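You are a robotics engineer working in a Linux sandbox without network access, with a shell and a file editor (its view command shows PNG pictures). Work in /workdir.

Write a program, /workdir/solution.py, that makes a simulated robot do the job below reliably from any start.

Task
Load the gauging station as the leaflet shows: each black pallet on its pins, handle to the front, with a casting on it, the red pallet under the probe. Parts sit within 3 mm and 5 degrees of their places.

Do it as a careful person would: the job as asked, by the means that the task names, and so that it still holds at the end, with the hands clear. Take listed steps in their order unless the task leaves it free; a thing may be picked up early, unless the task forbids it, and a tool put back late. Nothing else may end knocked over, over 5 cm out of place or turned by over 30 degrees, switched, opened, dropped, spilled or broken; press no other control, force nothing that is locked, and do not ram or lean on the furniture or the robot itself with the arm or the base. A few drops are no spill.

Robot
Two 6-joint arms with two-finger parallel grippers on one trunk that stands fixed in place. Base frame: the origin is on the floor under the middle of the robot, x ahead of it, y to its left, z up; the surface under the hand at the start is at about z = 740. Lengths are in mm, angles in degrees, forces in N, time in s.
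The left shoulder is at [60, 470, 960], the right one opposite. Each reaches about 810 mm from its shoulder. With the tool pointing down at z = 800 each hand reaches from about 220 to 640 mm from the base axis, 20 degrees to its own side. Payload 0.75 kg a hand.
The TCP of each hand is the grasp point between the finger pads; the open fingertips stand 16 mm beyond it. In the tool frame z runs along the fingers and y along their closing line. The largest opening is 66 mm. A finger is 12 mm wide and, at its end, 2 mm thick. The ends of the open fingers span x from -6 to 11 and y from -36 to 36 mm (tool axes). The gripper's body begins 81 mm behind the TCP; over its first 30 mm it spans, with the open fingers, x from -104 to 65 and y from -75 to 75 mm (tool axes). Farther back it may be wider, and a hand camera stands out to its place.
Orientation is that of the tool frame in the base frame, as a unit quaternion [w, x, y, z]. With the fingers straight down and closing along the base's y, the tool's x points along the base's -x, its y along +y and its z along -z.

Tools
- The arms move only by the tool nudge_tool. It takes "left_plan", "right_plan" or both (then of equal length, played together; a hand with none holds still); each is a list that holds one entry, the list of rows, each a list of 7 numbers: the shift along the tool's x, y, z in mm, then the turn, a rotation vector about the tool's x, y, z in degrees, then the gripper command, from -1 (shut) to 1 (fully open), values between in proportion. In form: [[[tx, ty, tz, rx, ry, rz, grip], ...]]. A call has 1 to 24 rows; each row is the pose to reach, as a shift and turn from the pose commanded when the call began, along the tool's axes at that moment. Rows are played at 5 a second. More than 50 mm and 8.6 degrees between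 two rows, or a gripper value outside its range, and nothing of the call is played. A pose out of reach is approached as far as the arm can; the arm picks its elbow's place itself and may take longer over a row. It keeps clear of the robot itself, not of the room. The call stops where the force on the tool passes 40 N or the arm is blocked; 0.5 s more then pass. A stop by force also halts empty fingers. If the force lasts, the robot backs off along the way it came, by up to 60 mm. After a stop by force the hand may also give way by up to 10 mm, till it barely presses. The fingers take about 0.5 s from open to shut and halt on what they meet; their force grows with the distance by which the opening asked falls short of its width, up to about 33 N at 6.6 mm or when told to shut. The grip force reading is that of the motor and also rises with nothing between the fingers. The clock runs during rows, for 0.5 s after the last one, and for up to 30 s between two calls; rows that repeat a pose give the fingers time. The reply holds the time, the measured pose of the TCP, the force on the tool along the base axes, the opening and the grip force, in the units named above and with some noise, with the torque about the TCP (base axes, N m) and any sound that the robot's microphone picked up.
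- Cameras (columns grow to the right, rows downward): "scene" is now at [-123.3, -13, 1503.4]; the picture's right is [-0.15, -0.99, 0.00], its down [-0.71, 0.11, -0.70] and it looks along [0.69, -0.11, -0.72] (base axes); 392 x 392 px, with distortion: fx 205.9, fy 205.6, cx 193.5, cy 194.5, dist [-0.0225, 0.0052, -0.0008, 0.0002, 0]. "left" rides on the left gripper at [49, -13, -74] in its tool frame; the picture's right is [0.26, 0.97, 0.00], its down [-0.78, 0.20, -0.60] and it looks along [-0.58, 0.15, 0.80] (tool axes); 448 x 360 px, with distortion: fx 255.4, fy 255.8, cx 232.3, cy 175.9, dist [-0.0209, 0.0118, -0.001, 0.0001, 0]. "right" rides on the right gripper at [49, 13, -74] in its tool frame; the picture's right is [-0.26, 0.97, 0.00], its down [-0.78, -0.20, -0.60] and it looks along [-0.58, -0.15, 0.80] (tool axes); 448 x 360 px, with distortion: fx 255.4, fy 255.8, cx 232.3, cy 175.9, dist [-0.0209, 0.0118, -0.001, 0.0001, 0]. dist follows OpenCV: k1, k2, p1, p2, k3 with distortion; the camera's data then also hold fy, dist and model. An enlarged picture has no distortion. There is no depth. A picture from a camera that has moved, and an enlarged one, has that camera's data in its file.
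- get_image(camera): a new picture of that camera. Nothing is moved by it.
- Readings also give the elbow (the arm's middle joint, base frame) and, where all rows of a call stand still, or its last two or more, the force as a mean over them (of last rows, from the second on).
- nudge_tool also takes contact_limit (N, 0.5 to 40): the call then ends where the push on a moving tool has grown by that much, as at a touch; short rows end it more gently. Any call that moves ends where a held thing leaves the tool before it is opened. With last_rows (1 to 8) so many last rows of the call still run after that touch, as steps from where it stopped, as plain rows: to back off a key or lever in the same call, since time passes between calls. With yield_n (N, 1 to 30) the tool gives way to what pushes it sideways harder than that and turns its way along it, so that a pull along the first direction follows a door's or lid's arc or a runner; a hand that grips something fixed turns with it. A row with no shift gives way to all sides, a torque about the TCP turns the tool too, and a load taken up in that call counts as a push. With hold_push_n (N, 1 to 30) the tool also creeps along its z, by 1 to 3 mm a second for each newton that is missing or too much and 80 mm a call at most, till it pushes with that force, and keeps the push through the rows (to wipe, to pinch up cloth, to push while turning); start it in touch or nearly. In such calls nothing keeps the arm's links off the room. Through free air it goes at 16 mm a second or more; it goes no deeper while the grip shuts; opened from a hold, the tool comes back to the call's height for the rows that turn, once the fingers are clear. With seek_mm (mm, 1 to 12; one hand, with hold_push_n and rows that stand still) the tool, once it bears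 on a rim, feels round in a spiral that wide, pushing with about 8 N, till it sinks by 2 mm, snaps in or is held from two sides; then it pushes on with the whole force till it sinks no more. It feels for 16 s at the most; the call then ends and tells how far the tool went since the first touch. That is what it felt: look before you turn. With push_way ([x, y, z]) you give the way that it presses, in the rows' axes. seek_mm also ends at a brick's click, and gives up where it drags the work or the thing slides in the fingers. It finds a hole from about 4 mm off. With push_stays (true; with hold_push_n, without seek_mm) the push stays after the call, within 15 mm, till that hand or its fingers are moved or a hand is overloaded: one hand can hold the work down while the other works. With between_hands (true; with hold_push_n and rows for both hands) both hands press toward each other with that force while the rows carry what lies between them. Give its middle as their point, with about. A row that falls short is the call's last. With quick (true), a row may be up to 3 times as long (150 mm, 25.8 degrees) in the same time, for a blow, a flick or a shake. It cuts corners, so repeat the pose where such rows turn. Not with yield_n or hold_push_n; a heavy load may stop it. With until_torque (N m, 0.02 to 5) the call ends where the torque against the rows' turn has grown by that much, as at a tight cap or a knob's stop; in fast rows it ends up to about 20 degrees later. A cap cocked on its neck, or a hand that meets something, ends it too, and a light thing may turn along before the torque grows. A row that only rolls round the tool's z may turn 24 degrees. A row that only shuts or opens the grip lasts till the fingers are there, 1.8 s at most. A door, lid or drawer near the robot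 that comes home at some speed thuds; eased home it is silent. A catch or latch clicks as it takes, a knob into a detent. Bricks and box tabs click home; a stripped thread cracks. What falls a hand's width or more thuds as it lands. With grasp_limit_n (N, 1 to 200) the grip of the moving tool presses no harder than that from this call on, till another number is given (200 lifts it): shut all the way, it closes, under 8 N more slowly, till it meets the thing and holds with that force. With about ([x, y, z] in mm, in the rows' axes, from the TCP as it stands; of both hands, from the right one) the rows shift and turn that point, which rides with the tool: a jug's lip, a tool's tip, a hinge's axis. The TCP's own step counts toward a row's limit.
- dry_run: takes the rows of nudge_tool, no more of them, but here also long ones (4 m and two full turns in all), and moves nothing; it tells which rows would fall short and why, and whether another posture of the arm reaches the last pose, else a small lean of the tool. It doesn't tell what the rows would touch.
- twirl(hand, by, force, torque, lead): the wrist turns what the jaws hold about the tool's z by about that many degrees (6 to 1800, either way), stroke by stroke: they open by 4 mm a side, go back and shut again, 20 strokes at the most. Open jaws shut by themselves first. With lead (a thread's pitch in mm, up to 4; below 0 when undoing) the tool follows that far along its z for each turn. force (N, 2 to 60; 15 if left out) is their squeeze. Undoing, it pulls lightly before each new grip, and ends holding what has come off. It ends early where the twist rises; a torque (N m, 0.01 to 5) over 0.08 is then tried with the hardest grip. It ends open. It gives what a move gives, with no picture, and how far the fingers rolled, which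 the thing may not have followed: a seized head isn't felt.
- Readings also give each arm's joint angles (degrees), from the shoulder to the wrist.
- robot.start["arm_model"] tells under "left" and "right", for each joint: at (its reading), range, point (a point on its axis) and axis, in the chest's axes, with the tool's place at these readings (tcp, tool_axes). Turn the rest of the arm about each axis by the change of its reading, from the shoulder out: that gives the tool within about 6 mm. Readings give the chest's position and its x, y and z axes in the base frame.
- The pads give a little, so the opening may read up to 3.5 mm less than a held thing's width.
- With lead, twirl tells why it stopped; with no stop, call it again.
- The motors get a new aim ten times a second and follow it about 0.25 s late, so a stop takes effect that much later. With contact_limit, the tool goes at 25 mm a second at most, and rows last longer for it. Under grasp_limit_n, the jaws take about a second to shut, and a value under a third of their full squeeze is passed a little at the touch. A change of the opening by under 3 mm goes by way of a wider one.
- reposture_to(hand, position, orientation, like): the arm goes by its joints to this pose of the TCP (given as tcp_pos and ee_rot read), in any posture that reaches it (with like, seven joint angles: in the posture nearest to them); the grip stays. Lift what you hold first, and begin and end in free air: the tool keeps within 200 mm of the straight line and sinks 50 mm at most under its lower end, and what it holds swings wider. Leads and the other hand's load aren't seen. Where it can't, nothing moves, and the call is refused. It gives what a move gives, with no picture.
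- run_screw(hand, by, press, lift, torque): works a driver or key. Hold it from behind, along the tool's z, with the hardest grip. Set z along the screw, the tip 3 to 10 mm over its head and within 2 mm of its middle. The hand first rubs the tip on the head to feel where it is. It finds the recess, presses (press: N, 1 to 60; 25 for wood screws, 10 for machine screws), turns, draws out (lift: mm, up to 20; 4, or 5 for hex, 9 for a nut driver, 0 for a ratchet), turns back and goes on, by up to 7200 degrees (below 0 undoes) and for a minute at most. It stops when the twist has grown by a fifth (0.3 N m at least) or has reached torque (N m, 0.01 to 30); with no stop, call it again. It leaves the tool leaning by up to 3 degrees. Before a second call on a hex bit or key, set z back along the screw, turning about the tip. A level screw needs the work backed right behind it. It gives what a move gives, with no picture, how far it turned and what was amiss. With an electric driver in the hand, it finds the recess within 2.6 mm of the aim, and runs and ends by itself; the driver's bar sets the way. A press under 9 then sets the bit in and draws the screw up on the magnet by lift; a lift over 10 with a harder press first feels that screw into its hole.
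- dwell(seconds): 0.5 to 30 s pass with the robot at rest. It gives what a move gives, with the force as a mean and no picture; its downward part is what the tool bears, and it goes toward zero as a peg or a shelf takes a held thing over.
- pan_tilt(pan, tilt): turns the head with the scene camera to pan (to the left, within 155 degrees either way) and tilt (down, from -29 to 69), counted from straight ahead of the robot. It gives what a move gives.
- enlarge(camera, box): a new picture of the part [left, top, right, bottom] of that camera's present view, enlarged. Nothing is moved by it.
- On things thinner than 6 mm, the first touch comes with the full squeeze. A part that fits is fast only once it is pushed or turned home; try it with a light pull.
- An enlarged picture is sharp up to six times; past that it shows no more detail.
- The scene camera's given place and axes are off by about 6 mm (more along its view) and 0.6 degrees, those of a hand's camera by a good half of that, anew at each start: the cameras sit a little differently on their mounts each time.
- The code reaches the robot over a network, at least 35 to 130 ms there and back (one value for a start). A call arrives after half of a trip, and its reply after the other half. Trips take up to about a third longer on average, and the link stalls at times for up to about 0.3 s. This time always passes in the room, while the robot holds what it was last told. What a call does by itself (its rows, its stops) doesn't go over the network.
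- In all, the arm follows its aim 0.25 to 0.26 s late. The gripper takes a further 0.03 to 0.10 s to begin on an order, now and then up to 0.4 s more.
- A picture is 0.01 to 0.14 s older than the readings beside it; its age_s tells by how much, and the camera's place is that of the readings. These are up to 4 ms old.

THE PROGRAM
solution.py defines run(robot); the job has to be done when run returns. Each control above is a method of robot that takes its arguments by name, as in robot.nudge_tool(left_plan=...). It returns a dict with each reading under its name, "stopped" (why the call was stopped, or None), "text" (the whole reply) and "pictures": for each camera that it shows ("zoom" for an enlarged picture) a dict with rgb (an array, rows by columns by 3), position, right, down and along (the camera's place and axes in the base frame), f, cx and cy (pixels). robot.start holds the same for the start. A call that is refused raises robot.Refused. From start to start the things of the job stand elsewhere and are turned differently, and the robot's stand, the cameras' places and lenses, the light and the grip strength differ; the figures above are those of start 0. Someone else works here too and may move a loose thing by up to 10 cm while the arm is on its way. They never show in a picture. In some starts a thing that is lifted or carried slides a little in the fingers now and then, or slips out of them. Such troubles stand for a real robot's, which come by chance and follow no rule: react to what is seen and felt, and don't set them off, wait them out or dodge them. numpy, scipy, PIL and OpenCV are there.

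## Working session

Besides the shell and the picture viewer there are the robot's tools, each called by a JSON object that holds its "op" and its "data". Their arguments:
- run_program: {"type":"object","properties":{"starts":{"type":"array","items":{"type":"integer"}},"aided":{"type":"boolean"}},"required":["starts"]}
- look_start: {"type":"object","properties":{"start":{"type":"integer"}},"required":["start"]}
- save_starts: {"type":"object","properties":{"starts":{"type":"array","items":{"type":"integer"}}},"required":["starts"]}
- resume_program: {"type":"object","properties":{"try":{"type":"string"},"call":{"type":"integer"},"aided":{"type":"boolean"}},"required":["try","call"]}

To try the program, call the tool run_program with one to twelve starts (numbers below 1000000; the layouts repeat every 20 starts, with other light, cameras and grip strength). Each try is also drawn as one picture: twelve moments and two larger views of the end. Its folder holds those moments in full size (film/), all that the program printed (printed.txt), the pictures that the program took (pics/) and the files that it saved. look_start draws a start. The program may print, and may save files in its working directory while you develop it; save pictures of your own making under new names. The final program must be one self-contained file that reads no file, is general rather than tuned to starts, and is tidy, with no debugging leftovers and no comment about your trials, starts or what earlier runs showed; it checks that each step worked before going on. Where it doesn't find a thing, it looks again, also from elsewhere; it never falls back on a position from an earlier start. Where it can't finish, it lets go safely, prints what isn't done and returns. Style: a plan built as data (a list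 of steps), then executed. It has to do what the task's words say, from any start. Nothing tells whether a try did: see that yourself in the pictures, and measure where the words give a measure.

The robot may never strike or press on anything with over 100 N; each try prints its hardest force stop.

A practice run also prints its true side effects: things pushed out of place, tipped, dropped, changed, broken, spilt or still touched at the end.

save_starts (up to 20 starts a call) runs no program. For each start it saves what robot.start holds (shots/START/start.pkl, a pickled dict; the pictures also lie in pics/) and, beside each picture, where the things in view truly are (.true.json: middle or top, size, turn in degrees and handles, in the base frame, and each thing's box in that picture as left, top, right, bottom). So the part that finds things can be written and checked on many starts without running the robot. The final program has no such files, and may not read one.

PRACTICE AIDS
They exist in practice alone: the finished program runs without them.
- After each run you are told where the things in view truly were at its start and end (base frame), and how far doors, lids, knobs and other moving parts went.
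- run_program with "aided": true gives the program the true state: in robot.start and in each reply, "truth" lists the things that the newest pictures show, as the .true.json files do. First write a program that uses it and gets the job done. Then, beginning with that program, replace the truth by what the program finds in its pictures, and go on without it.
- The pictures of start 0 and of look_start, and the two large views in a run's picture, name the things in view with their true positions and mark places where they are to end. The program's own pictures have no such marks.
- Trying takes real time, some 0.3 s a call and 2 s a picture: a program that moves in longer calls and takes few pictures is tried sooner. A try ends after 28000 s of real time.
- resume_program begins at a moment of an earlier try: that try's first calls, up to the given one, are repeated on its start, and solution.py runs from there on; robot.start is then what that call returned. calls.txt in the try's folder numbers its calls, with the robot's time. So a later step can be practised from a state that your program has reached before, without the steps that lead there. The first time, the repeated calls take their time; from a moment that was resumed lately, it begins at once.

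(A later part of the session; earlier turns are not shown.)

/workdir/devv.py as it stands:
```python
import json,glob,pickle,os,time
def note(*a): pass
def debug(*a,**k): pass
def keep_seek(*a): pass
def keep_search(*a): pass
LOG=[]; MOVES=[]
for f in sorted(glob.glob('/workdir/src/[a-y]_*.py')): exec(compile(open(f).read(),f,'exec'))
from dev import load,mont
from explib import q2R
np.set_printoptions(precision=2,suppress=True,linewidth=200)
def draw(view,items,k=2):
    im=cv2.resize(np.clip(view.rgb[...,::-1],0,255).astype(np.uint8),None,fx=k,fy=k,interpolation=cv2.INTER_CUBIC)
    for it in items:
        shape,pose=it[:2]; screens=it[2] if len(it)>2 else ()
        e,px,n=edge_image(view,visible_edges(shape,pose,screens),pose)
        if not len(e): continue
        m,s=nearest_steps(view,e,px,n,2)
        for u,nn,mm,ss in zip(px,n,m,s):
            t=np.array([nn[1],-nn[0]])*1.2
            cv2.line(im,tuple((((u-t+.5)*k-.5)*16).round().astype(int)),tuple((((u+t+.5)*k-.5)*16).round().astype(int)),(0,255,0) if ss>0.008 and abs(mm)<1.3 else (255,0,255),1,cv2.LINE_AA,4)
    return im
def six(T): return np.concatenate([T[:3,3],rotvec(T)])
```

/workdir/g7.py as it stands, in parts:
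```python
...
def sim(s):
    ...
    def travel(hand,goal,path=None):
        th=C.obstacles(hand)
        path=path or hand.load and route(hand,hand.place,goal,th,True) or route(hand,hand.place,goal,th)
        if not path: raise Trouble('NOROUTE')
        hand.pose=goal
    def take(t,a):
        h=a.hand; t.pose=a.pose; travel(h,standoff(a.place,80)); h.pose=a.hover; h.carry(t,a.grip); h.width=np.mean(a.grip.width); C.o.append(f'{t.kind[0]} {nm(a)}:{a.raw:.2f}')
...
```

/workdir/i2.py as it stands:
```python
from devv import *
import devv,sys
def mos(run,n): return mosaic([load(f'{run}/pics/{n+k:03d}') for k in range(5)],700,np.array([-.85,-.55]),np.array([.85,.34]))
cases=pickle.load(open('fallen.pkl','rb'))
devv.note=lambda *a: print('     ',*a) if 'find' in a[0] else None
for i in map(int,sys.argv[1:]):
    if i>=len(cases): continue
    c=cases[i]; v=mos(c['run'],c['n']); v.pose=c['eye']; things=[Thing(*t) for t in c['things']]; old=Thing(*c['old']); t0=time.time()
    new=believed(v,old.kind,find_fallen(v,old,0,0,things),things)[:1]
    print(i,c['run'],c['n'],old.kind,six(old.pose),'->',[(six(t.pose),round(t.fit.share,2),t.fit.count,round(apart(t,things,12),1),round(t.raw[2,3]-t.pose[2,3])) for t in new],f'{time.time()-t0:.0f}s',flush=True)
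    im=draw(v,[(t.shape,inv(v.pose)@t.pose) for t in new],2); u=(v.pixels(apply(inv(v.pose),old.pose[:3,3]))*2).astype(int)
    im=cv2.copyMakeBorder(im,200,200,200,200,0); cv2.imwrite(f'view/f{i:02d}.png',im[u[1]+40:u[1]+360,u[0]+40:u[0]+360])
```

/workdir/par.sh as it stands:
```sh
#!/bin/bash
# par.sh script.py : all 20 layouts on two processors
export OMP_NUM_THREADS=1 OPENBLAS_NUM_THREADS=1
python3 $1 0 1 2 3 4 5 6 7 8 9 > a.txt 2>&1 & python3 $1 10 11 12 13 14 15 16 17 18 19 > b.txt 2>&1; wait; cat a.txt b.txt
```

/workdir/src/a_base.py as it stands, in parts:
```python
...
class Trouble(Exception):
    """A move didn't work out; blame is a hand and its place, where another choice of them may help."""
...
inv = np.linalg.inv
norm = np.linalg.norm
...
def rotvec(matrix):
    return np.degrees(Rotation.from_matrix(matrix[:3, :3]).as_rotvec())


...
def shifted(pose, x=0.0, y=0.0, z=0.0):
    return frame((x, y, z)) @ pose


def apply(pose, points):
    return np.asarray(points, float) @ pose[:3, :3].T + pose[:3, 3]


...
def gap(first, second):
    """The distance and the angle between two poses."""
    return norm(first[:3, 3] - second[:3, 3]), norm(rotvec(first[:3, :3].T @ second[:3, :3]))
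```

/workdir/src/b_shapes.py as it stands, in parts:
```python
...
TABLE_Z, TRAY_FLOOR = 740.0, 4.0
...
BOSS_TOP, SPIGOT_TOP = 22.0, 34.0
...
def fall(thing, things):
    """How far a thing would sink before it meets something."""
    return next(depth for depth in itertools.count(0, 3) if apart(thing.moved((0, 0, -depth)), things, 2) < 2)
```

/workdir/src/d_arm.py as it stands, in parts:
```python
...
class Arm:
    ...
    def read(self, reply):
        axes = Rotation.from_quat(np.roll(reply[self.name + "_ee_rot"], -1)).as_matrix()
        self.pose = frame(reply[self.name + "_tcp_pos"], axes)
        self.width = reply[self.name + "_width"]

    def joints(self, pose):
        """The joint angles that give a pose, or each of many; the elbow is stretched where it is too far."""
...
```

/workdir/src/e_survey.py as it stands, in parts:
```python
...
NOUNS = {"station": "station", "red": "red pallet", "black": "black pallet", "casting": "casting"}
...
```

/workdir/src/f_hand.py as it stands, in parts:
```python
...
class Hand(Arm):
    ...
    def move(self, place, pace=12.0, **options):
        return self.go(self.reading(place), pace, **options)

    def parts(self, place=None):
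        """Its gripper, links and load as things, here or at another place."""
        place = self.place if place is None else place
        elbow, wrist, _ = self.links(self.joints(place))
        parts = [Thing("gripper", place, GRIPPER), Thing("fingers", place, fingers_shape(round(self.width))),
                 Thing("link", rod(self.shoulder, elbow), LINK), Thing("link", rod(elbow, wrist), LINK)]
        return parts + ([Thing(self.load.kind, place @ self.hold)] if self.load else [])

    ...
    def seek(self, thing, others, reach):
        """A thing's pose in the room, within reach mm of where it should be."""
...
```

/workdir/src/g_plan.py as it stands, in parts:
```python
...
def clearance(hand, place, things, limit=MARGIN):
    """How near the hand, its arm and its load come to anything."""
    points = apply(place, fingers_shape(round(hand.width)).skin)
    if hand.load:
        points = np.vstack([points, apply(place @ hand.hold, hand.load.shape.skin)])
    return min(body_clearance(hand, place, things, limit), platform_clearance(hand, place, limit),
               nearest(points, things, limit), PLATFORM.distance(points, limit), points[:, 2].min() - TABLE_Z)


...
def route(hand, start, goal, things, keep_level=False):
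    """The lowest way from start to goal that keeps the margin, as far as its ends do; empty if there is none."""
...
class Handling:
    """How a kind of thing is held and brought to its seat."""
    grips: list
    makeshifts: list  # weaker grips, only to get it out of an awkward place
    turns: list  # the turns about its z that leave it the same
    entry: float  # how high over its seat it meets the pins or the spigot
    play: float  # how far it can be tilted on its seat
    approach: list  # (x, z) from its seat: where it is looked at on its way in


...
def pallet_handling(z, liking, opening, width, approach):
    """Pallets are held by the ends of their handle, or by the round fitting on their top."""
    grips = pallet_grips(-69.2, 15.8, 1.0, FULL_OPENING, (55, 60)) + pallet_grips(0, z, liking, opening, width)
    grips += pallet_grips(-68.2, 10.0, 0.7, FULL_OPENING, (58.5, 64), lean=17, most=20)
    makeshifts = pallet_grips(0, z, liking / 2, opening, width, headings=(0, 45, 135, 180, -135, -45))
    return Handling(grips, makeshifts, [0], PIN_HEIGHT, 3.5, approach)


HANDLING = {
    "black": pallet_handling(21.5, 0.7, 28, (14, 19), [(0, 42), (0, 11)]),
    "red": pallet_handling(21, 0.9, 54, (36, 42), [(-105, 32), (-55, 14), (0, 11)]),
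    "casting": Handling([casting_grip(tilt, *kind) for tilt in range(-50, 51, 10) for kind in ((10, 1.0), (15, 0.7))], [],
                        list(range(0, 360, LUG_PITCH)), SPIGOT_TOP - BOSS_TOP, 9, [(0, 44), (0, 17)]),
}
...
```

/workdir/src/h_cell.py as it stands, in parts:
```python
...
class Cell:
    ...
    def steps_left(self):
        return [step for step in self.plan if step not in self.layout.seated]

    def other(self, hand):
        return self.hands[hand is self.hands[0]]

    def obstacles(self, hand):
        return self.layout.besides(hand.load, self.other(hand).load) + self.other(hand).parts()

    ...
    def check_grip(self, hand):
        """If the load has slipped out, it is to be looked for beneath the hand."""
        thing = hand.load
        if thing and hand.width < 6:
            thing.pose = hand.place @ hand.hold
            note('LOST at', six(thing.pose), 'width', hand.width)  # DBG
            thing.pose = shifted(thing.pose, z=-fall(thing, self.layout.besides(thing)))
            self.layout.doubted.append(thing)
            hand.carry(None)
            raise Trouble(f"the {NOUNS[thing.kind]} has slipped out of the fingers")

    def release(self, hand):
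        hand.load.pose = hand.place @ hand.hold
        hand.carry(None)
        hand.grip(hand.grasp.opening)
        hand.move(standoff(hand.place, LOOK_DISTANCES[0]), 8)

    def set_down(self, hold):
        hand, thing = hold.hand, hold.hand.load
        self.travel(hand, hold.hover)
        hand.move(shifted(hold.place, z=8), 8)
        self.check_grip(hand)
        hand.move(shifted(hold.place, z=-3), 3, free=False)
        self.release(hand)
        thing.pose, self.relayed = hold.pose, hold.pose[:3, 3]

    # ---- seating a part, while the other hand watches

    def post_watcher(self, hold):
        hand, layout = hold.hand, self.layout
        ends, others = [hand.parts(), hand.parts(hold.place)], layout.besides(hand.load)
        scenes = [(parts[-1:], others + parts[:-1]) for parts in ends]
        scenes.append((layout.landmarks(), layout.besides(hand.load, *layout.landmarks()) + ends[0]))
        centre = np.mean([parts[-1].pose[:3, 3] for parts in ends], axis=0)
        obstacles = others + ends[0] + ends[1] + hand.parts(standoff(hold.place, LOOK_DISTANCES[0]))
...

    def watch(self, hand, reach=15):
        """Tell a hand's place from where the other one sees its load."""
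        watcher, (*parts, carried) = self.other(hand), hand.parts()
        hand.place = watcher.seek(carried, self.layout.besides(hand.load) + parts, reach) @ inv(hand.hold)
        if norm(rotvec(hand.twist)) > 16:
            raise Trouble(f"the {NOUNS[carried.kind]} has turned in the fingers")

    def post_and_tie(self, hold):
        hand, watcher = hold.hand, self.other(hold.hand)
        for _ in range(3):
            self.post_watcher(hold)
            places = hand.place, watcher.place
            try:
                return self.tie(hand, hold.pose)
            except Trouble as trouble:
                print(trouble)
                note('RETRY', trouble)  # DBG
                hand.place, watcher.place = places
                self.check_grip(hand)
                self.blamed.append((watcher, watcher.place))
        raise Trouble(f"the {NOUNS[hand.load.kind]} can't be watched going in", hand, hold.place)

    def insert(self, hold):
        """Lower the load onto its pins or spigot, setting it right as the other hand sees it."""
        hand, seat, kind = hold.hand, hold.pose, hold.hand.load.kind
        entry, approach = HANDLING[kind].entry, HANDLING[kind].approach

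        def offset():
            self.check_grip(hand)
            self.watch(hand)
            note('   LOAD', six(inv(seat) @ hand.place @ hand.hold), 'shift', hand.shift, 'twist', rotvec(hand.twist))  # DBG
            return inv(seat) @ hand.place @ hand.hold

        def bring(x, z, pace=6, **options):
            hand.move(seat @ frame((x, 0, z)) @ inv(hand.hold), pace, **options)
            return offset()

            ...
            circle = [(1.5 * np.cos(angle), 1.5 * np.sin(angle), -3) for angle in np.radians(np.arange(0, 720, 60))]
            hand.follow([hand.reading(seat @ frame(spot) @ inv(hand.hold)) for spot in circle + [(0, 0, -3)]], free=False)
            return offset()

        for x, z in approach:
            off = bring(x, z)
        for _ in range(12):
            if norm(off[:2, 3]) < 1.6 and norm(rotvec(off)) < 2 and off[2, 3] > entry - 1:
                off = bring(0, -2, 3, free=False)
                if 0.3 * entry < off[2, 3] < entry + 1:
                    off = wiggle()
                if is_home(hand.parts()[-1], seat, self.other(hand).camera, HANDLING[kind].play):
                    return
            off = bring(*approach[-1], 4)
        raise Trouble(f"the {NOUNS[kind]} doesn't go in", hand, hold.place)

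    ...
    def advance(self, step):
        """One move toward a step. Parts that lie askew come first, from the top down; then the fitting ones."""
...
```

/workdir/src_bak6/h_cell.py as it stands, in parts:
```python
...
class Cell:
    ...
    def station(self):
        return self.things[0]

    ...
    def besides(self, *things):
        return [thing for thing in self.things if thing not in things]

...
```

```bash
cd /workdir && python3 - <<'EOF'
s=open('g7.py').read()
s=s.replace("""        hand.pose=goal
""","""        if hand.load:
            P=np.array([(p@hand.hold)[:3,3] for p in path]); C.o[-1]+=f" [x{P[:,0].min():.0f}/{min(P[0,0],P[-1,0]):.0f} z{P[:,2].max():.0f}]"
        hand.pose=goal
""")
open('g7.py','w').write(s)
EOF
timeout 570 ./par.sh g7.py | sed 's/ e[0-9]*\/[0-9]*\/[0-9]*//g'
```

```text
0 44s b r-69/0:1.00 [x285/363 z855]/1.00 | b l-69/0:1.00 [x339/339 z779]>[339 105] | b r-69/20:0.58 [x313/338 z844]/0.87 | b l-69/20:0.92 [x519/519 z778]>[519 256] | b l-69/-30:0.88 [x455/517 z848]/0.81 | c r1/10:0.95 [x349/383 z877]/0.77 | c r-2/30:0.85 [x346/379 z871]/0.49 | c l7/-30:0.51 [x307/399 z870]/0.41 | r r0/0:0.90 [x491/491 z778]>[ 491 -464] | r r-73/17L:0.70 [x494/494 z792]/0.09
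1 61s b r-69/20:0.92 [x247/247 z778]>[ 271 -498] | b r-69/10:0.96 [x271/272 z975]/0.96 | b l-69/-30:0.88 [x262/262 z848]/0.78 | b l-69/0:1.00 [x331/413 z849]/0.94 | c r3/0:0.76 [x244/276 z881]/0.89 | c r4/-10:0.63 [x237/268 z878]/0.70 | c l4/-10:0.30 [x237/268 z868]/0.48 | r r-73/17L:0.70 [x347/420 z792]/0.09
2 47s b r-69/0:1.00 [x324/352 z854]/1.00 | b l-69/-40:0.44 [x318/322 z848]/0.46 | b l-73/17L:0.70 [x424/510 z847]/0.61 | c r3/0:0.97 [x307/343 z879]/0.89 | c r-1/20:0.90 [x299/331 z874]/0.68 | c l-1/20:0.50 [x295/327 z870]/0.40 | r r-0/-10:0.80 [x507/533 z779]>[ 533 -476] | r r-73/17L:0.70 [x512/512 z792]/0.09
3 45s b r-69/10:0.79 [x249/249 z849]/0.60 | b l-69/-20:0.92 [x251/251 z847]/0.92 | b l-69/0:1.00 [x335/409 z848]/1.00 | c l7/-30:0.44 [x186/254 z869]/0.61 | c l3/0:0.87 [x243/276 z870]/0.89 | c l3/0:0.89 [x262/293 z872]/0.89 | r r-72/20L:0.48 [x380/427 z797]/0.04
4 77s b r-69/0:0.74 [x324/325 z982]/1.00 | b l-69/-30:0.88 [x272/272 z848]/0.86 | b l-69/0:1.00 [x325/399 z850]/1.00 | c r3/0:0.74 [x246/279 z882]/0.89 | c r4/-10:0.77 [x231/262 z877]/0.77 | c r1/10:0.74 [x230/256 z889]>[ 331 -430] | c r-2/30:0.49 [x331/331 z963]/0.52 | r r-69/0:1.00 [x539/539 z778]>[ 541 -549] | r r-73/17L:0.70 [x461/461 z792]/0.09
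5 47s b r-69/0:0.89 [x271/309 z851]/0.64 | b l-69/0:1.00 [x457/457 z844]/1.00 | b l-69/-10:0.96 [x281/281 z847]/0.96 | c r-4/40:0.26 [x229/260 z874]/0.54 | c l1/10:0.91 [x251/286 z870]/0.77 | c l3/0:0.98 [x246/281 z872]/0.89 | r r-73/-10L:0.62 [x450/457 z792]/0.04
6 45s b r-69/0:1.00 [x344/344 z778]>[ 344 -312] | b r-73/10L:0.67 [x299/343 z857]/0.42 | b l-69/-20:0.92 [x319/360 z850]/0.92 | b l-69/0:1.00 [x435/513 z847]/1.00 | c r-4/40:0.56 [x359/393 z871]/0.31 | c l-2/30:0.62 [x366/397 z871]/0.61 | c l1/10:0.78 [x370/408 z871]/0.77 | r r-73/17L:0.70 [x473/533 z793]/0.09
7 51s b r-69/0:0.53 [x279/284 z850]/1.00 | b l-69/-20:0.92 [x256/256 z846]/0.92 | b l-69/0:1.00 [x348/430 z849]/1.00 | c r3/0:0.84 [x258/293 z878]/0.89 | c r1/10:0.83 [x248/281 z875]/0.66 | c l1/10:0.80 [x245/277 z869]/0.66 | r r-69/0:1.00 [x475/475 z778]>[ 481 -458] | r r-73/17L:0.70 [x461/461 z792]/0.09
8 39s b r-73/17L:0.61 [x379/379 z852]/0.50 | b l-69/-30:0.88 [x330/375 z847]/0.83 | b l-69/-20:0.92 [x515/565 z845]/0.92 | c r8/-40:0.67 [x369/406 z876]/0.50 | c l8/-40:0.24 [x362/385 z869]/0.35 | c l6/-20:0.77 [x372/372 z869]/0.68 | r r-73/17L:0.70 [x507/507 z792]/0.09
9 46s b r-69/0:0.76 [x252/279 z876]/1.00 | b l-69/-10:0.96 [x255/255 z849]/0.96 | b l-69/0:1.00 [x382/456 z847]/1.00 | c r4/-10:0.60 [x249/283 z874]/0.77 | c r-1/20:0.67 [x255/291 z875]/0.43 | c l3/0:0.98 [x273/273 z869]/0.89 | r r-73/-10L:0.61 [x458/458 z792]/0.04
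10 44s b r-69/0:1.00 [x320/415 z779]>[ 415 -270] | b r-73/20L:0.64 [x305/414 z854]/0.45 | b l-69/-30:0.88 [x364/410 z847]/0.60 | b l-69/0:0.45 [x572/595 z846]/0.66 | c r-4/40:0.32 [x376/406 z870]/0.10 | c l-4/40:0.58 [x392/425 z871]/0.30 | c l-1/20:0.77 [x413/452 z875]/0.64 | r r0/0:0.88 [x535/535 z778]>[ 535 -360] | r r-73/17L:0.70 [x536/536 z792]/0.09
11 59s b r-69/0:1.00 [x284/288 z799]>[ 299 -272] | b r-69/20:0.92 [x299/299 z976]/0.91 | b l-69/-10:0.96 [x249/249 z848]/0.96 | b l-69/0:0.98 [x330/418 z845]/1.00 | c l1/10:0.51 [x249/282 z869]/0.66 | c l3/0:0.94 [x255/290 z869]/0.89 | c l3/0:0.98 [x274/274 z870]/0.89 | r r-73/17L:0.61 [x370/459 z792]/0.09
12 71s b r-69/10:0.96 [x253/253 z779]>[ 276 -423] | b r-69/10:0.96 [x276/277 z986]/0.96 | b l-69/-10:0.96 [x286/286 z848]/0.96 | b l-69/0:1.00 [x426/452 z846]/1.00 | c r1/10:0.63 [x245/275 z878]/0.66 | c r1/10:0.86 [x233/287 z852]>[ 306 -363] | c r-2/30:0.54 [x208/306 z922]/0.52 | c l1/10:0.39 [x274/314 z869]/0.77 | r r-73/17L:0.70 [x363/437 z792]/0.09
13 46s b r-69/0:0.64 [x265/276 z850]/1.00 | b l-69/-10:0.96 [x272/272 z848]/0.96 | b l-69/0:1.00 [x327/402 z847]/1.00 | c r1/10:0.95 [x251/285 z873]/0.77 | c l1/10:0.59 [x242/274 z869]/0.44 | c l3/0:0.98 [x240/271 z870]/0.89 | r r-69/0:1.00 [x472/472 z778]>[ 480 -425] | r r-73/17L:0.70 [x460/460 z792]/0.09
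14 45s b r-69/0:1.00 [x368/369 z851]/0.82 | b l-69/10:0.96 [x551/551 z778]>[551 242] | b l-69/-40:0.84 [x483/550 z848]/0.52 | b l-69/-20:0.92 [x328/373 z848]/0.92 | c r-2/30:0.78 [x359/395 z872]/0.61 | c r-2/30:0.85 [x355/389 z872]/0.27 | c l-1/20:0.58 [x366/397 z871]/0.46 | r r-73/17L:0.56 [x505/561 z795]/0.09
15 42s b r-69/0:1.00 [x301/349 z780]>[ 349 -124] | b l-72/-20L:0.54 [x350/350 z845]/0.64 | b l-69/-10:0.93 [x496/508 z846]/0.96 | b l-69/0:1.00 [x332/377 z857]/1.00 | c l7/-30:0.81 [x292/365 z871]/0.28 | c l-1/20:0.90 [x337/365 z871]/0.68 | c l4/-10:0.95 [x343/373 z875]/0.77 | r r0/10:0.86 [x498/498 z778]>[ 498 -364] | r r-73/17L:0.70 [x500/500 z792]/0.09
16 77s b r-69/0:0.80 [x351/352 z987]/1.00 | b l-69/-20:0.92 [x248/248 z848]/0.92 | b l-69/0:1.00 [x372/458 z846]/1.00 | c r3/0:0.95 [x239/270 z879]/0.89 | c r3/0:0.98 [x277/277 z849]>[ 421 -406] | c r-1/20:0.90 [x239/422 z921]/0.54 | c l1/10:0.70 [x262/291 z869]/0.77 | r r-73/17L:0.63 [x391/461 z792]/0.09
17 43s b r-69/0:1.00 [x391/391 z778]>[ 391 -413] | b r-73/20L:0.64 [x383/392 z978]/0.36 | b l-69/-30:0.88 [x357/398 z847]/0.58 | b l-73/10L:0.64 [x570/601 z847]/0.67 | c r-4/40:0.66 [x369/395 z876]/0.09 | c l-2/30:0.22 [x412/412 z872]/0.08 | c l-1/20:0.80 [x400/400 z871]/0.62 | r r-73/17L:0.50 [x550/601 z795]/0.09
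18 43s b r-69/0:0.66 [x309/309 z851]/1.00 | b l-72/-10L:0.55 [x485/509 z848]/0.56 | b l-69/-10:0.96 [x261/303 z854]/0.96 | c r1/10:0.95 [x294/326 z875]/0.77 | c r-2/30:0.85 [x306/341 z870]/0.46 | c l-1/20:0.73 [x316/353 z869]/0.68 | r r-69/0:1.00 [x410/410 z778]>[ 410 -477] | r r-73/17L:0.70 [x382/410 z792]/0.09
19 35s b r-73/17L:0.70 [x311/405 z852]/0.58 | b l-69/-30:0.88 [x371/374 z849]/0.83 | b l-69/0:0.55 [x546/560 z845]/1.00 | c r-4/40:0.80 [x321/348 z874]/0.54 | c l8/-40:0.36 [x352/352 z870]/0.44 | c l-1/20:0.90 [x362/362 z869]/0.68 | r r-73/17L:0.57 [x549/561 z794]/0.09
```

```bash
cd /workdir && grep -n "" runs/050_start214/dbg.txt | sed -n '/INJECT casting/,/STOP call 227/p' | grep -v "check\|find" | cut -c1-210; grep -h "LOAD\|^move\|FINAL" runs/049*/dbg.txt runs/048*/dbg.txt | awk '/^move/{c=($2=="casting")} c' | cut -c1-120 | head -150
```

```text
170:INJECT casting 18 34 call 176
171:LOST at [ 436.13 -167.94  873.67   -0.29   -0.82  158.19] width 0.1
172:TROUBLE the casting has slipped out of the fingers
182:41 survey 
183:things s l t r b* b* b* c c c?
184:===== casting in the right nest 345 call 189
185:move casting right 0.9 raw 0.41 grip z [-0.64  0.   -0.77] at 8.0 seat from [ 436.13 -167.94  753.67   -0.29   -0.82  158.19]
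186:42 right sights casting 0.99/137
187:   corr right q [ 58.9  30.3  99.7 -51.   54.6 -66.9] shift [ 3.98 -8.25  3.24] twist [-0.57 -2.05  0.36]
188:43 right sights casting 1.00/132
189:   corr right q [ 56.4  36.8  99.1 -52.8  49.  -63.8] shift [ 4.13 -8.11  3.02] twist [-0.58 -1.59  0.43]
190:   at grip [ 0.94  0.08 -0.51 -0.22 -0.09 -0.31]
191:   width 52.1
192:44 left sights station 0.84/362
193:   corr left q [ -30.6   36.2   55.6  -43.2   59.2 -140.4] shift [ 5.97  0.29 12.23] twist [-4.02  1.94 -0.83]
194:45 left casting 0.96/87
195:   off [ 4.52 -0.72  5.05  0.66  2.68 -0.09]
196:46 left sights station 0.83/576
197:   corr left q [ -30.7   36.2   55.6  -43.1   59.2 -140.4] shift [ 5.49  0.31 11.9 ] twist [-4.03  1.75 -0.83]
198:47 left casting 0.92/86
199:   off [ 1.66  0.81 -3.46  0.33 -0.25 -0.09]
200:   LOAD [ 1.69  1.09 39.77  0.28 -0.24 -0.08] shift [-2.67 -7.9   4.27] twist [-1.59 -4.01  0.27]
201:48 left casting 0.94/97
202:   off [-0.16  0.3  -0.36  0.01  0.    0.3 ]
203:   LOAD [-0.28  0.42 17.02  0.03 -0.21  0.21] shift [-2.51 -8.25  3.91] twist [-1.59 -4.01  0.57]
204:49 left casting 0.94/101
205:   off [  2.83  -0.06   1.27   0.14 -10.71  -0.01]
206:   LOAD [  0.72   0.37   2.84   0.09 -10.45  -0.01] shift [-2.33 -8.15  6.42] twist [-1.69  6.7   0.72]
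207:50 left casting 0.94/94
208:   off [ 1.07 -1.58  0.57 -0.18  0.37  0.3 ]
209:   LOAD [ 0.43  0.37 19.54 -0.29  0.44  0.  ] shift [-3.49 -6.65  6.94] twist [-1.53  6.33  1.02]
210:51 left casting 0.89/92
211:   off [  4.75   0.28   1.24   0.59 -15.64   0.09]
212:TROUBLE the casting has turned in the fingers
213:move casting right 0.45 raw 1.0 grip z [-0.64  0.   -0.77] at 8.0 [ 399.09 -364.41] from [ 558.58 -124.99  864.74   23.75    0.36  178.01]
214:STOP call 226 clock: 501.3 | left_tcp_pos: [329.6, 479.9, 1097.7] | left_ee_rot: [-0.004, -0.002, 1.0, 0.001] | left_force: [1.6, 0.4, 0.0] | left_ft_torque: [-0.02, 0.07, 0.01] | left_width: 65.9 | left_fi
215:STOP call 227 clock: 503.9 | left_tcp_pos: [329.5, 480.0, 1097.6] | left_ee_rot: [-0.004, -0.002, 1.0, 0.001] | left_force: [0.9, 0.8, 0.2] | left_ft_torque: [0.0, 0.07, -0.02] | left_width: 65.9 | left_fin
move casting right 1.05 raw 0.95 grip z [ 0.17  0.   -0.98] at 1.0 seat from [ 379.11 -204.57  744.      0.      0.     
   LOAD [-1.44 -0.26 41.87 -0.08  0.53 -0.  ] shift [-6.32 13.42  2.59] twist [-2.09 -3.17 -1.72]
   LOAD [-0.98 -0.39 14.93 -0.09  0.37  0.35] shift [-6.61 13.4   2.75] twist [-2.08 -3.22 -1.49]
   LOAD [ 0.92  0.6  -0.92 -0.13  0.09 -0.17] shift [-6.61 14.    2.51] twist [-2.18 -2.69 -1.45]
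   FINAL [ 0.69  0.75 -1.03 -0.1   0.12  0.01]
move casting right 0.85 raw 0.85 grip z [ 0.5   0.   -0.87] at -2.0 seat from [ 375.43 -109.58  744.      0.      0.    
   LOAD [-1.13 -1.55 39.81 -0.45  0.26 -0.  ] shift [-10.38  16.23   7.31] twist [ 0.48 -4.3   2.2 ]
   LOAD [ 0.3   0.82 17.87  0.24 -0.18  0.07] shift [-10.41  16.87   7.45] twist [ 0.55 -4.42  2.32]
   LOAD [-0.78 -0.01  4.03 -0.56  9.87 -0.33] shift [-9.74 17.14  9.54] twist [0.13 6.   1.85]
   LOAD [-0.24  0.45  1.25 -0.4   1.35  0.99] shift [-12.13  20.29  10.5 ] twist [-0.18  7.61  2.87]
   FINAL [-0.21  0.03  0.49  0.08 -0.25  0.79]
move casting left 0.8 raw 0.56 grip z [-0.5   0.   -0.87] at 7.0 seat from [395.11 -13.4  744.     0.     0.   -24.82]
   LOAD [ 0.65  0.7  42.59  0.17 -0.26 -0.12] shift [-7.73  5.79  3.11] twist [-0.15 -1.64 -0.  ]
   LOAD [ 0.51  0.42 13.24  0.   -0.19 -0.26] shift [-7.68  6.11  2.55] twist [-0.15 -1.81 -0.05]
   LOAD [-0.71  0.54  0.01  0.18  1.44 -0.5 ] shift [-7.49  6.18  2.72] twist [-1.3  -2.42 -0.43]
   FINAL [-0.73  0.68 -0.28 -0.15  0.1  -0.06]
move casting right 1.09 raw 1.0 grip z [ 0.  0. -1.] at 3.0 seat from [ 344.61 -258.98  744.      0.      0.     -4.51]
   LOAD [ 0.67 -1.41 42.65 -0.22  0.03  0.45] shift [ 5.97 -3.96  1.05] twist [-3.55 -1.66  1.26]
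   LOAD [ 0.92  0.25 13.35  0.26 -0.53  0.47] shift [ 5.81 -3.65  1.38] twist [-3.46 -1.55  1.53]
   LOAD [-0.13 -0.07 -0.57 -0.07  0.08  0.45] shift [ 5.36 -3.64  1.52] twist [-3.36 -1.82  1.84]
   FINAL [-0.18  0.04 -0.7  -0.11  0.12  0.3 ]
move casting right 0.98 raw 0.9 grip z [ 0.34  0.   -0.94] at -1.0 seat from [ 333.08 -164.42  744.      0.      0.    -
   LOAD [-0.91 -0.95 41.    0.05  0.29 -0.08] shift [ 3.25 -2.64  4.06] twist [-4.77 -4.41  4.33]
   LOAD [ 0.96 -0.47 18.12 -0.2   0.11 -0.1 ] shift [ 3.15 -2.17  4.68] twist [-4.8  -4.33  4.36]
   LOAD [0.52 0.37 0.34 0.14 0.14 0.07] shift [ 3.02 -1.95  4.6 ] twist [-4.67 -3.98  4.47]
   FINAL [0.5  0.38 0.38 0.27 0.12 0.27]
move casting left 0.81 raw 0.52 grip z [ 0.34  0.   -0.94] at -1.0 seat from [329.38 -54.35 744.     0.     0.     1.6 ]
   LOAD [ 0.1   0.89 43.57 -0.13 -0.06  0.04] shift [-1.59 -9.77  5.02] twist [-4.71 -0.69 -2.71]
   LOAD [-0.51  0.77 17.36  0.17  0.2  -0.1 ] shift [ -0.75 -10.06   5.82] twist [-4.73 -0.94 -2.61]
   LOAD [-0.41  0.42 -0.4   0.02  0.22  0.01] shift [ -0.74 -10.     5.66] twist [-4.64 -0.77 -2.48]
   FINAL [-0.51  0.37 -0.45  0.11  0.09 -0.05]
move casting left 0.73 raw 0.46 grip z [-0.5   0.   -0.87] at 7.0 seat from [259.46 -55.69 744.     0.     0.     1.33]
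   LOAD [ 0.01  0.08 41.5   0.08 -0.27 -0.24] shift [ 6.13 -7.15  1.02] twist [ 2.64 -1.72 -0.7 ]
   LOAD [ 1.21  0.88 17.4   0.02 -0.21  0.02] shift [ 6.11 -7.6   0.72] twist [ 2.66 -1.66 -0.69]
   LOAD [ 0.48  0.57  2.09  0.21 -7.76 -0.18] shift [ 6.11 -8.22  2.38] twist [ 2.7   6.35 -1.36]
   LOAD [ 0.01  1.87 19.89  0.35  0.17  0.67] shift [ 5.6  -9.08  3.16] twist [ 2.64  6.2  -0.9 ]
   LOAD [-0.4   0.89 18.87  0.01  0.14  0.24] shift [ 5.81 -9.14  3.45] twist [ 2.64  6.23 -0.82]
   LOAD [-0.22 -0.4  -0.63  0.16  0.05  0.11] shift [ 5.56 -8.89  2.96] twist [ 2.6   6.45 -0.94]
   FINAL [-0.18 -0.27 -0.66  0.12 -0.08 -0.01]
move casting left 1.07 raw 0.91 grip z [ 0.  0. -1.] at 3.0 seat from [281.01  48.29 744.     0.     0.    26.25]
   LOAD [-1.12  0.92 43.14  0.08 -0.02  0.05] shift [ 4.16 -3.53 -3.46] twist [ 1.91 -1.62 -2.81]
   LOAD [-0.07 -0.37 16.41  0.02 -0.04 -0.11] shift [ 4.21 -3.61 -3.58] twist [ 1.85 -1.65 -2.98]
   LOAD [ 0.42  0.14  1.87  0.12  0.2  -0.28] shift [ 4.18 -3.74 -2.13] twist [ 1.95 -1.41 -3.04]
   FINAL [ 1.01 -0.31 -0.51 -0.02  0.03 -0.16]
move casting left 1.05 raw 0.91 grip z [ 0.  0. -1.] at 3.0 seat from [297.96 141.81 744.     0.     0.     8.99]
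   LOAD [ 0.58 -0.56 43.31  0.06  0.14  0.25] shift [ 3.52 -2.9  -1.9 ] twist [ 2.35 -1.23 -3.3 ]
   LOAD [-1.29  0.42 16.57  0.04  0.04 -0.31] shift [ 3.32 -3.43 -1.94] twist [ 2.33 -1.34 -3.41]
   LOAD [-0.19  0.51 -0.47 -0.01 -0.09  0.12] shift [ 3.27 -3.31 -0.77] twist [ 2.29 -1.47 -3.43]
   FINAL [-0.09  0.56 -0.68  0.06 -0.01 -0.05]
move casting right 0.53 raw 0.95 grip z [-0.17  0.   -0.98] at 4.0 [ 376.31 -251.32] from [ 405.49 -123.58  744.      0.
move casting right 0.6 raw 0.56 grip z [ 0.64  0.   -0.77] at -4.0 seat from [ 376.73 -250.9   737.3     0.07    0.    1
   LOAD [ 0.41  1.4  43.67  0.1  -0.35  0.21] shift [ 6.66 -0.93 -3.32] twist [-1.13  0.61  2.75]
   LOAD [-0.17  0.88 17.75  0.08  0.04  0.03] shift [ 6.99 -0.64 -3.21] twist [-1.19  0.54  2.61]
   LOAD [ 0.81  0.17  0.21  0.09 -0.01  0.66] shift [ 7.12 -0.48 -3.06] twist [-1.37  0.51  3.41]
   FINAL [ 0.65  0.29  0.12 -0.04 -0.21  0.68]
move casting left 0.74 raw 0.62 grip z [-0.5   0.   -0.87] at 7.0 seat from [400.94 -36.99 744.     0.     0.    30.24]
   LOAD [ 0.19  0.33 41.48  0.05 -0.14 -0.08] shift [ 4.08  5.2  -0.82] twist [-2.66  1.24  1.72]
   LOAD [ 0.03 -1.32 17.49 -0.26 -0.03  0.18] shift [ 3.91  5.73 -1.01] twist [-2.52  1.23  1.7 ]
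   LOAD [-0.49  0.41 -0.16 -0.07 -0.02  0.08] shift [ 3.93  5.57 -0.77] twist [-2.52  1.37  1.77]
   FINAL [-0.37 -0.09 -0.38 -0.14  0.17  0.02]
move casting left 1.04 raw 0.76 grip z [ 0.17  0.   -0.98] at 1.0 seat from [411.58  57.61 744.     0.     0.    13.31]
   LOAD [-0.82  0.31 46.24  0.24 -0.13 -0.21] shift [4.61 4.23 1.07] twist [-2.14  0.89  2.  ]
   LOAD [-1.34  0.74 16.03  0.15  0.16  0.19] shift [4.59 4.4  0.75] twist [-2.22  0.95  2.29]
   LOAD [ 0.36 -0.46  0.1   0.18  0.42 -0.08] shift [4.09 4.19 2.12] twist [-1.95  1.55  2.05]
   FINAL [ 0.52 -0.38  0.11 -0.07  0.01 -0.01]
move casting left 0.4 raw 0.34 grip z [ 0.77  0.   -0.64] at -5.0 seat from [408.43  47.14 744.     0.     0.   -22.75]
   LOAD [-0.93 -0.61 39.34 -0.09  0.57 -0.09] shift [-6.73  0.46 -4.8 ] twist [ 2.07 -0.92 -1.35]
   LOAD [-0.76 -1.85 15.08 -0.09  0.27 -0.77] shift [-7.01  0.12 -4.49] twist [ 1.87 -0.88 -1.63]
   LOAD [-0.29 -1.08 15.54 -0.01  0.11 -0.15] shift [-6.92  0.32 -4.34] twist [ 1.99 -0.83 -1.54]
   LOAD [ 0.13 -0.63  0.28  0.14  0.07 -0.69] shift [-6.93 -0.01 -4.4 ] twist [ 1.8  -0.87 -2.07]
   FINAL [ 0.12 -0.57  0.18  0.34  0.05 -0.8 ]
move casting left 0.59 raw 0.6 grip z [-0.5   0.   -0.87] at 7.0 seat from [427.97 140.34 744.     0.     0.    19.81]
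   LOAD [-0.63 -0.21 46.8  -0.   -0.13 -0.29] shift [-4.93  3.83 -2.4 ] twist [ 2.19 -0.37 -0.37]
   LOAD [ 1.09  0.49 11.82  0.24 -0.53 -0.48] shift [-5.02  3.49 -2.83] twist [ 2.18 -0.31 -1.  ]
   LOAD [-0.53 -0.22 -0.37 -0.04 -0.07  0.63] shift [-5.7   3.18 -2.47] twist [ 2.5  -0.08 -0.48]
   FINAL [-0.7   0.02 -0.14 -0.14 -0.    0.25]
move casting left 0.77 raw 0.67 grip z [ 0.34  0.   -0.94] at -1.0 seat from [454.99 231.67 744.     0.     0.     2.83]
   LOAD [-1.43 -0.06 44.42  0.02  0.06 -0.18] shift [-3.25  5.14  0.48] twist [3.64 0.11 1.16]
   LOAD [-0.96 -0.67 15.51  0.01  0.23 -0.31] shift [-4.11  4.63  0.67] twist [3.64 0.17 1.02]
   LOAD [ 0.46  0.02  0.2   0.14  3.29 -0.17] shift [-4.25  4.19  1.46] twist [3.97 3.68 0.63]
   FINAL [ 0.78  0.25 -0.82 -0.01 -0.03  0.15]
move casting right 0.38 raw 0.34 grip z [ 0.77  0.   -0.64] at -5.0 seat from [ 399.58 -179.61  744.      0.      0.    
   LOAD [-0.53  1.41 43.88  0.   -0.21  0.46] shift [ 0.04 -3.78 -3.43] twist [-1.52 -0.41  2.2 ]
   LOAD [-0.31  0.56 17.34  0.37  0.26  0.06] shift [-0.24 -3.61 -3.23] twist [-1.55 -0.34  2.34]
   LOAD [0.83 0.31 0.36 0.48 0.2  0.  ] shift [-0.53 -3.19 -2.71] twist [-1.5   0.05  2.62]
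   FINAL [0.46 0.43 0.3  0.2  0.02 0.13]
move casting left 0.11 raw 0.22 grip z [ 0.5   0.   -0.87] at -2.0 [425.4  157.85] from [414.23 -82.17 744.     0.     0
move casting left 0.47 raw 0.84 grip z [ 0.34  0.   -0.94] at -1.0 [395.66 247.94] from [406.61   8.86 744.     0.     0
move casting left 0.6 raw 0.57 grip z [-0.64  0.   -0.77] at 8.0 seat from [425.48 149.09 744.     0.     0.   -19.68]
   LOAD [-0.22 -0.84 41.44 -0.07  0.07  0.32] shift [ 5.25 -1.51 -0.  ] twist [-3.37 -0.05  2.55]
   LOAD [-0.13  0.44 15.3  -0.09 -0.2   0.04] shift [ 5.43 -1.05  0.1 ] twist [-3.32 -0.03  2.54]
   LOAD [-0.28  0.26  1.83  0.07  0.11  0.44] shift [ 5.8  -0.89  0.18] twist [-3.3  -0.09  2.75]
   FINAL [ 0.04 -0.2  -0.4  -0.01  0.35  0.41]
move casting left 0.64 raw 0.63 grip z [-0.34  0.   -0.94] at 6.0 seat from [395.37 248.33 736.91  -0.23   0.38 -99.72]
   LOAD [ 2.52 -0.02 42.16  0.02 -0.08 -0.07] shift [ 8.88 -7.25  3.28] twist [-1.84  3.26  2.2 ]
   LOAD [-0.68 -0.35 18.02 -0.21  0.2   0.23] shift [ 8.7  -6.92  3.31] twist [-1.95  3.15  2.35]
   LOAD [ 0.31 -0.81  1.27 -0.55 -3.84  0.06] shift [ 9.31 -7.31  3.71] twist [1.89 4.85 2.42]
   LOAD [-1.05 -0.38 17.71 -0.29  0.3  -0.58] shift [ 9.53 -6.97  3.99] twist [1.85 4.64 1.94]
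   LOAD [ 1.29 -0.06  1.79 -0.44 -5.67 -0.43] shift [ 9.62 -7.43  4.96] twist [7.18 7.31 1.86]
   LOAD [ 0.44 -1.12 18.34 -0.03  0.3  -0.11] shift [10.18 -6.78  5.92] twist [7.   7.17 1.57]
   LOAD [ 1.44 -0.17  1.87 -0.33 -5.42 -0.23] shift [10.41 -7.05  6.32] twist [11.98  9.61  1.54]
   LOAD [-0.54 -0.95 18.6  -0.2   0.19 -0.49] shift [11.22 -6.57  7.29] twist [11.85  9.55  1.11]
move casting left 0.51 raw 1.0 grip z [-0.34  0.   -0.94] at 6.0 [515.84 307.58] from [614.92 178.88 862.81   2.98  -2.2
move casting left 0.91 raw 0.9 grip z [-0.34  0.   -0.94] at 6.0 seat from [518.91 306.96 742.13  -0.77  -0.25 100.03]
   LOAD [ 0.5   0.75 45.1   0.14 -0.19  0.01] shift [ 7.76 -4.2  -1.67] twist [-3.85  1.53  2.45]
   LOAD [ 1.59 -1.59 11.67 -0.43 -0.35  0.32] shift [ 7.83 -3.77 -1.29] twist [-3.75  1.45  2.8 ]
   LOAD [-0.53  0.29 19.96  0.31  0.23 -0.21] shift [ 7.86 -3.76 -1.45] twist [-3.87  1.48  2.59]
   LOAD [-0.82  0.31  0.98  0.76  1.16 -0.15] shift [ 7.06 -3.75 -1.23] twist [-4.5   0.57  2.24]
   FINAL [-0.46  0.61 -0.21  0.26  0.01 -0.2 ]
move casting right 1.06 raw 0.78 grip z [ 0.  0. -1.] at 3.0 seat from [ 278.77 -278.72  744.      0.      0.     -1.52]
   LOAD [ 1.49  0.38 41.67  0.51 -0.28 -0.38] shift [-1.59 18.17  6.19] twist [-0.4  -0.31 -2.92]
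   LOAD [-0.6  -0.21 17.94 -0.29  0.14  0.11] shift [-1.94 18.39  6.34] twist [-0.28 -0.25 -2.78]
   LOAD [ 1.11 -0.25  2.06  0.68 -3.31  0.84] shift [-1.69 18.22  6.98] twist [-1.24  3.28 -2.04]
   FINAL [ 1.07 -0.12  0.93  0.02 -0.16  0.66]
move casting right 0.7 raw 0.76 grip z [-0.17  0.   -0.98] at 4.0 seat from [ 262.82 -185.36  744.      0.      0.    -1
   LOAD [ 0.88 -0.8  41.74 -0.06 -0.15  6.05] shift [-1.65 19.09  3.84] twist [ 2.58 -6.26 -0.02]
   LOAD [ 1.08  0.35 15.51  0.87  0.08  0.19] shift [-2.24 18.88  3.89] twist [ 1.83 -6.52  0.22]
move casting right 0.37 raw 1.0 grip z [-0.17  0.   -0.98] at 4.0 [ 361.17 -449.16] from [ 459.21  -47.93  865.81    0.3
move casting right 0.97 raw 0.95 grip z [ 0.17  0.   -0.98] at 1.0 seat from [ 357.99 -448.97  744.      0.      0.     
   LOAD [-0.56 -0.34 45.35 -0.05  0.16  0.37] shift [-2.82 18.88  2.57] twist [ 1.24 -6.16  0.8 ]
   LOAD [-0.1  -0.07 16.04  0.2   0.08  0.31] shift [-3.39 18.46  2.76] twist [ 1.47 -6.24  0.96]
   LOAD [ 0.07  0.81  1.49  1.53  0.15 -0.51] shift [-3.6  18.86  3.4 ] twist [ 2.96 -6.19  0.42]
   FINAL [ 0.02  0.54  0.48 -0.01  0.04 -0.79]
move casting right 0.28 raw 0.75 grip z [ 0.17  0.   -0.98] at 1.0 [ 301.   -419.49] from [254.58 -90.79 744.     0.    
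move casting right 0.54 raw 0.5 grip z [ 0.5   0.   -0.87] at -2.0 seat from [ 300.26 -419.42  738.57    0.31    0.02  1
   LOAD [-2.05  0.72 35.48  0.11  0.68  0.12] shift [-3.22 18.34  4.2 ] twist [-0.04 -2.52  2.7 ]
   LOAD [-0.84 -0.43 16.73 -0.13  0.    0.13] shift [-3.35 18.12  3.92] twist [-0.31 -2.43  3.  ]
   LOAD [ 0.52 -0.01  1.72 -0.09  0.03 -0.2 ] shift [-3.24 18.52  4.31] twist [-0.68 -2.33  2.83]
   FINAL [ 0.45  0.16  1.34 -0.25 -0.13  0.03]
move casting right 0.85 raw 0.84 grip z [ 0.  0. -1.] at 3.0 seat from [ 291.28 -191.84  744.      0.      0.     -5.32]
   LOAD [ 0.24 -0.32 44.61  0.12 -0.35 -0.22] shift [  5.83 -16.51   1.73] twist [ 2.28 -0.35 -0.19]
   LOAD [ 0.83  0.93 15.3   0.02  0.1   0.38] shift [  5.78 -16.52   1.79] twist [ 2.39 -0.56  0.19]
   LOAD [-0.01 -0.16 -0.2  -0.18  0.03 -0.44] shift [  5.45 -16.76   1.89] twist [ 2.12 -0.62 -0.06]
   FINAL [-0.   -0.2  -0.23 -0.2   0.03 -0.38]
move casting right 0.7 raw 0.69 grip z [ 0.34  0.   -0.94] at -1.0 seat from [299.09 -86.63 744.     0.     0.    20.75]
   LOAD [-0.53  0.47 42.23  0.19  0.08 -0.08] shift [  4.73 -17.91  -0.92] twist [-0.98 -1.06  3.36]
   LOAD [-2.42 -0.24 12.6  -0.06  0.7   0.21] shift [  4.73 -17.47  -0.23] twist [-0.86 -1.    3.25]
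   LOAD [ 1.65 -1.46 19.52 -0.25 -0.71 -0.03] shift [  5.13 -17.85  -0.33] twist [-0.96 -1.13  3.35]
   LOAD [-1.03  0.5  17.09  0.05  0.07  0.14] shift [  4.71 -17.89  -0.35] twist [-0.85 -1.04  3.46]
   LOAD [ 0.99 -0.04  1.3   0.21 -0.26 -0.01] shift [  4.39 -18.75   2.26] twist [-0.74 -0.84  3.31]
   FINAL [ 0.96  0.03  1.36  0.26 -0.26 -0.09]
move casting left 1.06 raw 0.9 grip z [ 0.  0. -1.] at 3.0 seat from [278.28  -1.64 744.     0.     0.    20.66]
   LOAD [ 0.65  0.64 43.42 -0.12 -0.13 -0.19] shift [  2.71 -17.83  -1.18] twist [ 1.36 -2.55 -3.24]
   LOAD [-1.11  1.5  15.9   0.26  0.42 -0.52] shift [  2.94 -18.01  -0.32] twist [ 1.26 -2.56 -3.59]
   LOAD [ 1.08 -1.33 21.27 -0.39 -0.61  0.06] shift [  2.78 -17.99  -0.6 ] twist [ 1.23 -2.57 -3.55]
   LOAD [ 0.91  0.46 17.51 -0.17 -0.06 -0.18] shift [  2.8  -18.09  -0.49] twist [ 1.32 -2.48 -3.81]
   LOAD [-0.43 -0.74  0.6  -0.03 -0.16  0.25] shift [  3.02 -18.01   0.31] twist [ 1.24 -2.57 -3.38]
   FINAL [-0.42 -0.7   0.56 -0.04 -0.15  0.27]
move casting right 0.69 raw 0.65 grip z [ 0.17  0.   -0.98] at 1.0 seat from [ 275.88 -218.73  744.      0.      0.    -
   LOAD [-3.06  1.62 45.27  0.15 -0.02 -0.23] shift [ 7.4   1.85 -2.3 ] twist [-2.84  1.15  0.13]
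```

```bash
cd /workdir && python3 - <<'EOF'
p='src/h_cell.py'; s=open(p).read()
s=s.replace("""            thing.pose = shifted(thing.pose, z=-fall(thing, self.layout.besides(thing)))
            self.layout.doubted""","""            self.layout.doubted""")
old=s[s.index("    def set_down(self, hold):"):s.index("    # ---- seating a part")]
new='''    def set_down(self, hold):
        hand, thing = hold.hand, hold.hand.load
        self.travel(hand, hold.hover)
        lowest = apply(hold.place @ hand.hold, thing.shape.skin)[:, 2].min() - TABLE_Z
        hand.move(shifted(hold.place, z=8 - lowest), 8)
        self.check_grip(hand)
        hand.move(shifted(hold.place, z=-3 - min(lowest, 2)), 3, free=False)
        self.release(hand)
        thing.pose, self.relayed = hold.pose, hold.pose[:3, 3]

'''
s=s.replace(old,new)
old=s[s.index("    def watch(self, hand, reach=15):"):s.index("    def post_and_tie")]
new='''    def watch(self, hand, reach=15):
        """Tell a hand's place from where the other one sees its load, or else how the load has turned in it."""
        watcher, before, (*parts, carried) = self.other(hand), hand.place, hand.parts()
        seen = watcher.seek(carried, self.layout.besides(hand.load) + parts, reach)
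        hand.place = seen @ inv(hand.hold)
        if norm(rotvec(hand.twist)) > 11:
            hand.place, hand.hold = before, inv(before) @ seen
            note('   TURNED', six(hand.hold @ hand.grasp.pose))  # DBG

'''
s=s.replace(old,new)
s=s.replace("""        entry, approach = HANDLING[kind].entry, HANDLING[kind].approach
""","""        handling = HANDLING[kind]
        entry, approach = handling.entry, handling.approach
""")
s=s.replace("off = bring(0, -2, 3, free=False)","off = bring(0, handling.last, 3, free=False)")
s=s.replace("""self.other(hand).camera, HANDLING[kind].play):
                    return
""","""self.other(hand).camera, handling.play):
                    return
            if gap(inv(hand.hold), hand.grasp.pose)[1] > 18:
                raise Trouble(f"the {NOUNS[kind]} has turned in the fingers", hand, hold.place)
""")
s=s.replace("if 0.3 * entry < off[2, 3] < entry + 1:","if 0.4 * entry < off[2, 3] < entry + 1:")
open(p,'w').write(s)
p='src/g_plan.py'; s=open(p).read()
s=s.replace("""    play: float  # how far it can be tilted on its seat
""","""    last: float  # to what height over its seat it is lowered
    play: float  # how far the fingers may hold it tilted on its seat
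""")
s=s.replace("PIN_HEIGHT, 3.5, approach)","PIN_HEIGHT, -2, 3.5, approach)").replace("SPIGOT_TOP - BOSS_TOP, 9, [","SPIGOT_TOP - BOSS_TOP, 0.5, 15, [")
open(p,'w').write(s)
EOF
cat > i4.py <<'EOF'
# low routes for the first pallet
from g7 import *
import devv
for s in map(int,sys.argv[1:]):
    C=sim(s); L=C.layout; got=[]
    tr=C.travel
    def travel(hand,goal,path=None):
        if hand.load and goal[2,3]>840: got.append((copy.copy(hand),hand.place,goal,C.obstacles(hand)))
        tr(hand,goal,path)
    def seat(step,b): travel(b.hand,b.hover); raise Stuck
    C.seat=seat
    try:
        for k in range(3): C.advance(C.steps_left()[0])
    except Stuck: pass
    h,a,b,th=got[-1]; print(s,'station',L.station.pose[:2,3],'from',six(a@h.hold),'to',six(b@h.hold),'q',h.joints(a).round(),h.joints(b).round())
    for M in (32,26,20):
        devv.MARGIN=M; devv.clearance.__defaults__=(M,)
        devv.DETOURS=sorted(itertools.product((0,830,860,900,950,1000,1060,1130),[(0,0,0),*itertools.product((.2,.4,.6,.75,.9,1.15),(0,.25,.5,.75,1),(40,70,100,130,160,190))]),key=lambda d:max(d[0],800)+.3*d[1][2])
        t0=time.time(); p=route(h,a,b,th,True); P=np.array([(q@h.hold)[:3,3] for q in p]); print('   margin',M,f'{time.time()-t0:.0f}s x{P[:,0].min():.0f} z{P[:,2].max():.0f}',len(p),flush=True)
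    devv.MARGIN=32; devv.clearance.__defaults__=(32,)
    devv.DETOURS=sorted(itertools.product((0, 830, 860, 900, 950, 1000, 1060, 1130),[(0, 0, 0), *itertools.product((0.2, 0.6, 0.9, 1.15), (0, 0.5, 1), (70, 130, 190))]),key=lambda detour: max(detour[0], 800) + 0.3 * detour[1][2])
EOF
export OMP_NUM_THREADS=1 OPENBLAS_NUM_THREADS=1; timeout 560 python3 i4.py 1 4 11 > a.txt 2>&1 & timeout 560 python3 i4.py 12 16 17 > b.txt 2>&1; wait; cat a.txt b.txt
```

```text
1 station [460.29 -68.07] from [ 271.18 -498.46  778.     -0.      0.    120.  ] to [ 460.5  -168.07  844.     -0.     -0.      0.12] q [-14.   9. 134. -10.  44. 143.] [ 39.  21.  98.  10.  55. -56.]
   margin 32 17s x249 z884 80
   margin 26 20s x249 z884 80
   margin 20 10s x253 z861 87
4 station [459.31 -59.37] from [ 323.9  -463.41  778.      0.      0.     84.3 ] to [ 459.7  -159.36  844.      0.      0.      0.22] q [-14.   6. 138.   0.  36.  -8.] [ 43.  25.  91.   0.  64. 133.]
   margin 32 13s x252 z942 69
   margin 26 13s x206 z887 76
   margin 20 2s x266 z854 55
11 station [459.55 127.58] from [ 298.64 -272.05  778.      0.     -0.    180.  ] to [459.32  27.58 844.     0.    -0.    -0.13] q [ 41.  27. 106. -17.  62. 141.] [ 52.  43.  61.  14.  60. -43.]
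   margin 32 19s x299 z976 67
   margin 26 20s x249 z931 64
   margin 20 20s x242 z878 63
12 station [464.82  37.27] from [ 276.33 -423.35  778.     -0.      0.    140.  ] to [465.15 -62.73 844.     0.    -0.     0.19] q [  6.  10. 133. -10.  45. 143.] [ 48.  34.  75.   8.  63. -45.]
   margin 32 18s x190 z896 111
   margin 26 20s x190 z896 111
   margin 20 17s x259 z853 75
16 station [459.03  -5.31] from [ 350.87 -420.53  778.      0.      0.     76.19] to [ 459.63 -105.3   844.      0.      0.      0.34] q [ -4.   8. 136.   0.  37.  10.] [ 48.  32.  79.   0.  69. 137.]
   margin 32 15s x242 z948 76
   margin 26 18s x272 z942 71
   margin 20 16s x212 z899 75
17 station [611.31  76.95] from [ 391.05 -412.93  778.      0.     -0.    120.  ] to [611.26 -23.05 844.     0.    -0.    -0.03] q [ -2.  35.  93.   3.  77. 143.] [ 42.  51.  49.   5.  54. -53.]
   margin 32 8s x351 z854 83
   margin 26 9s x351 z854 83
   margin 20 6s x354 z856 104
```

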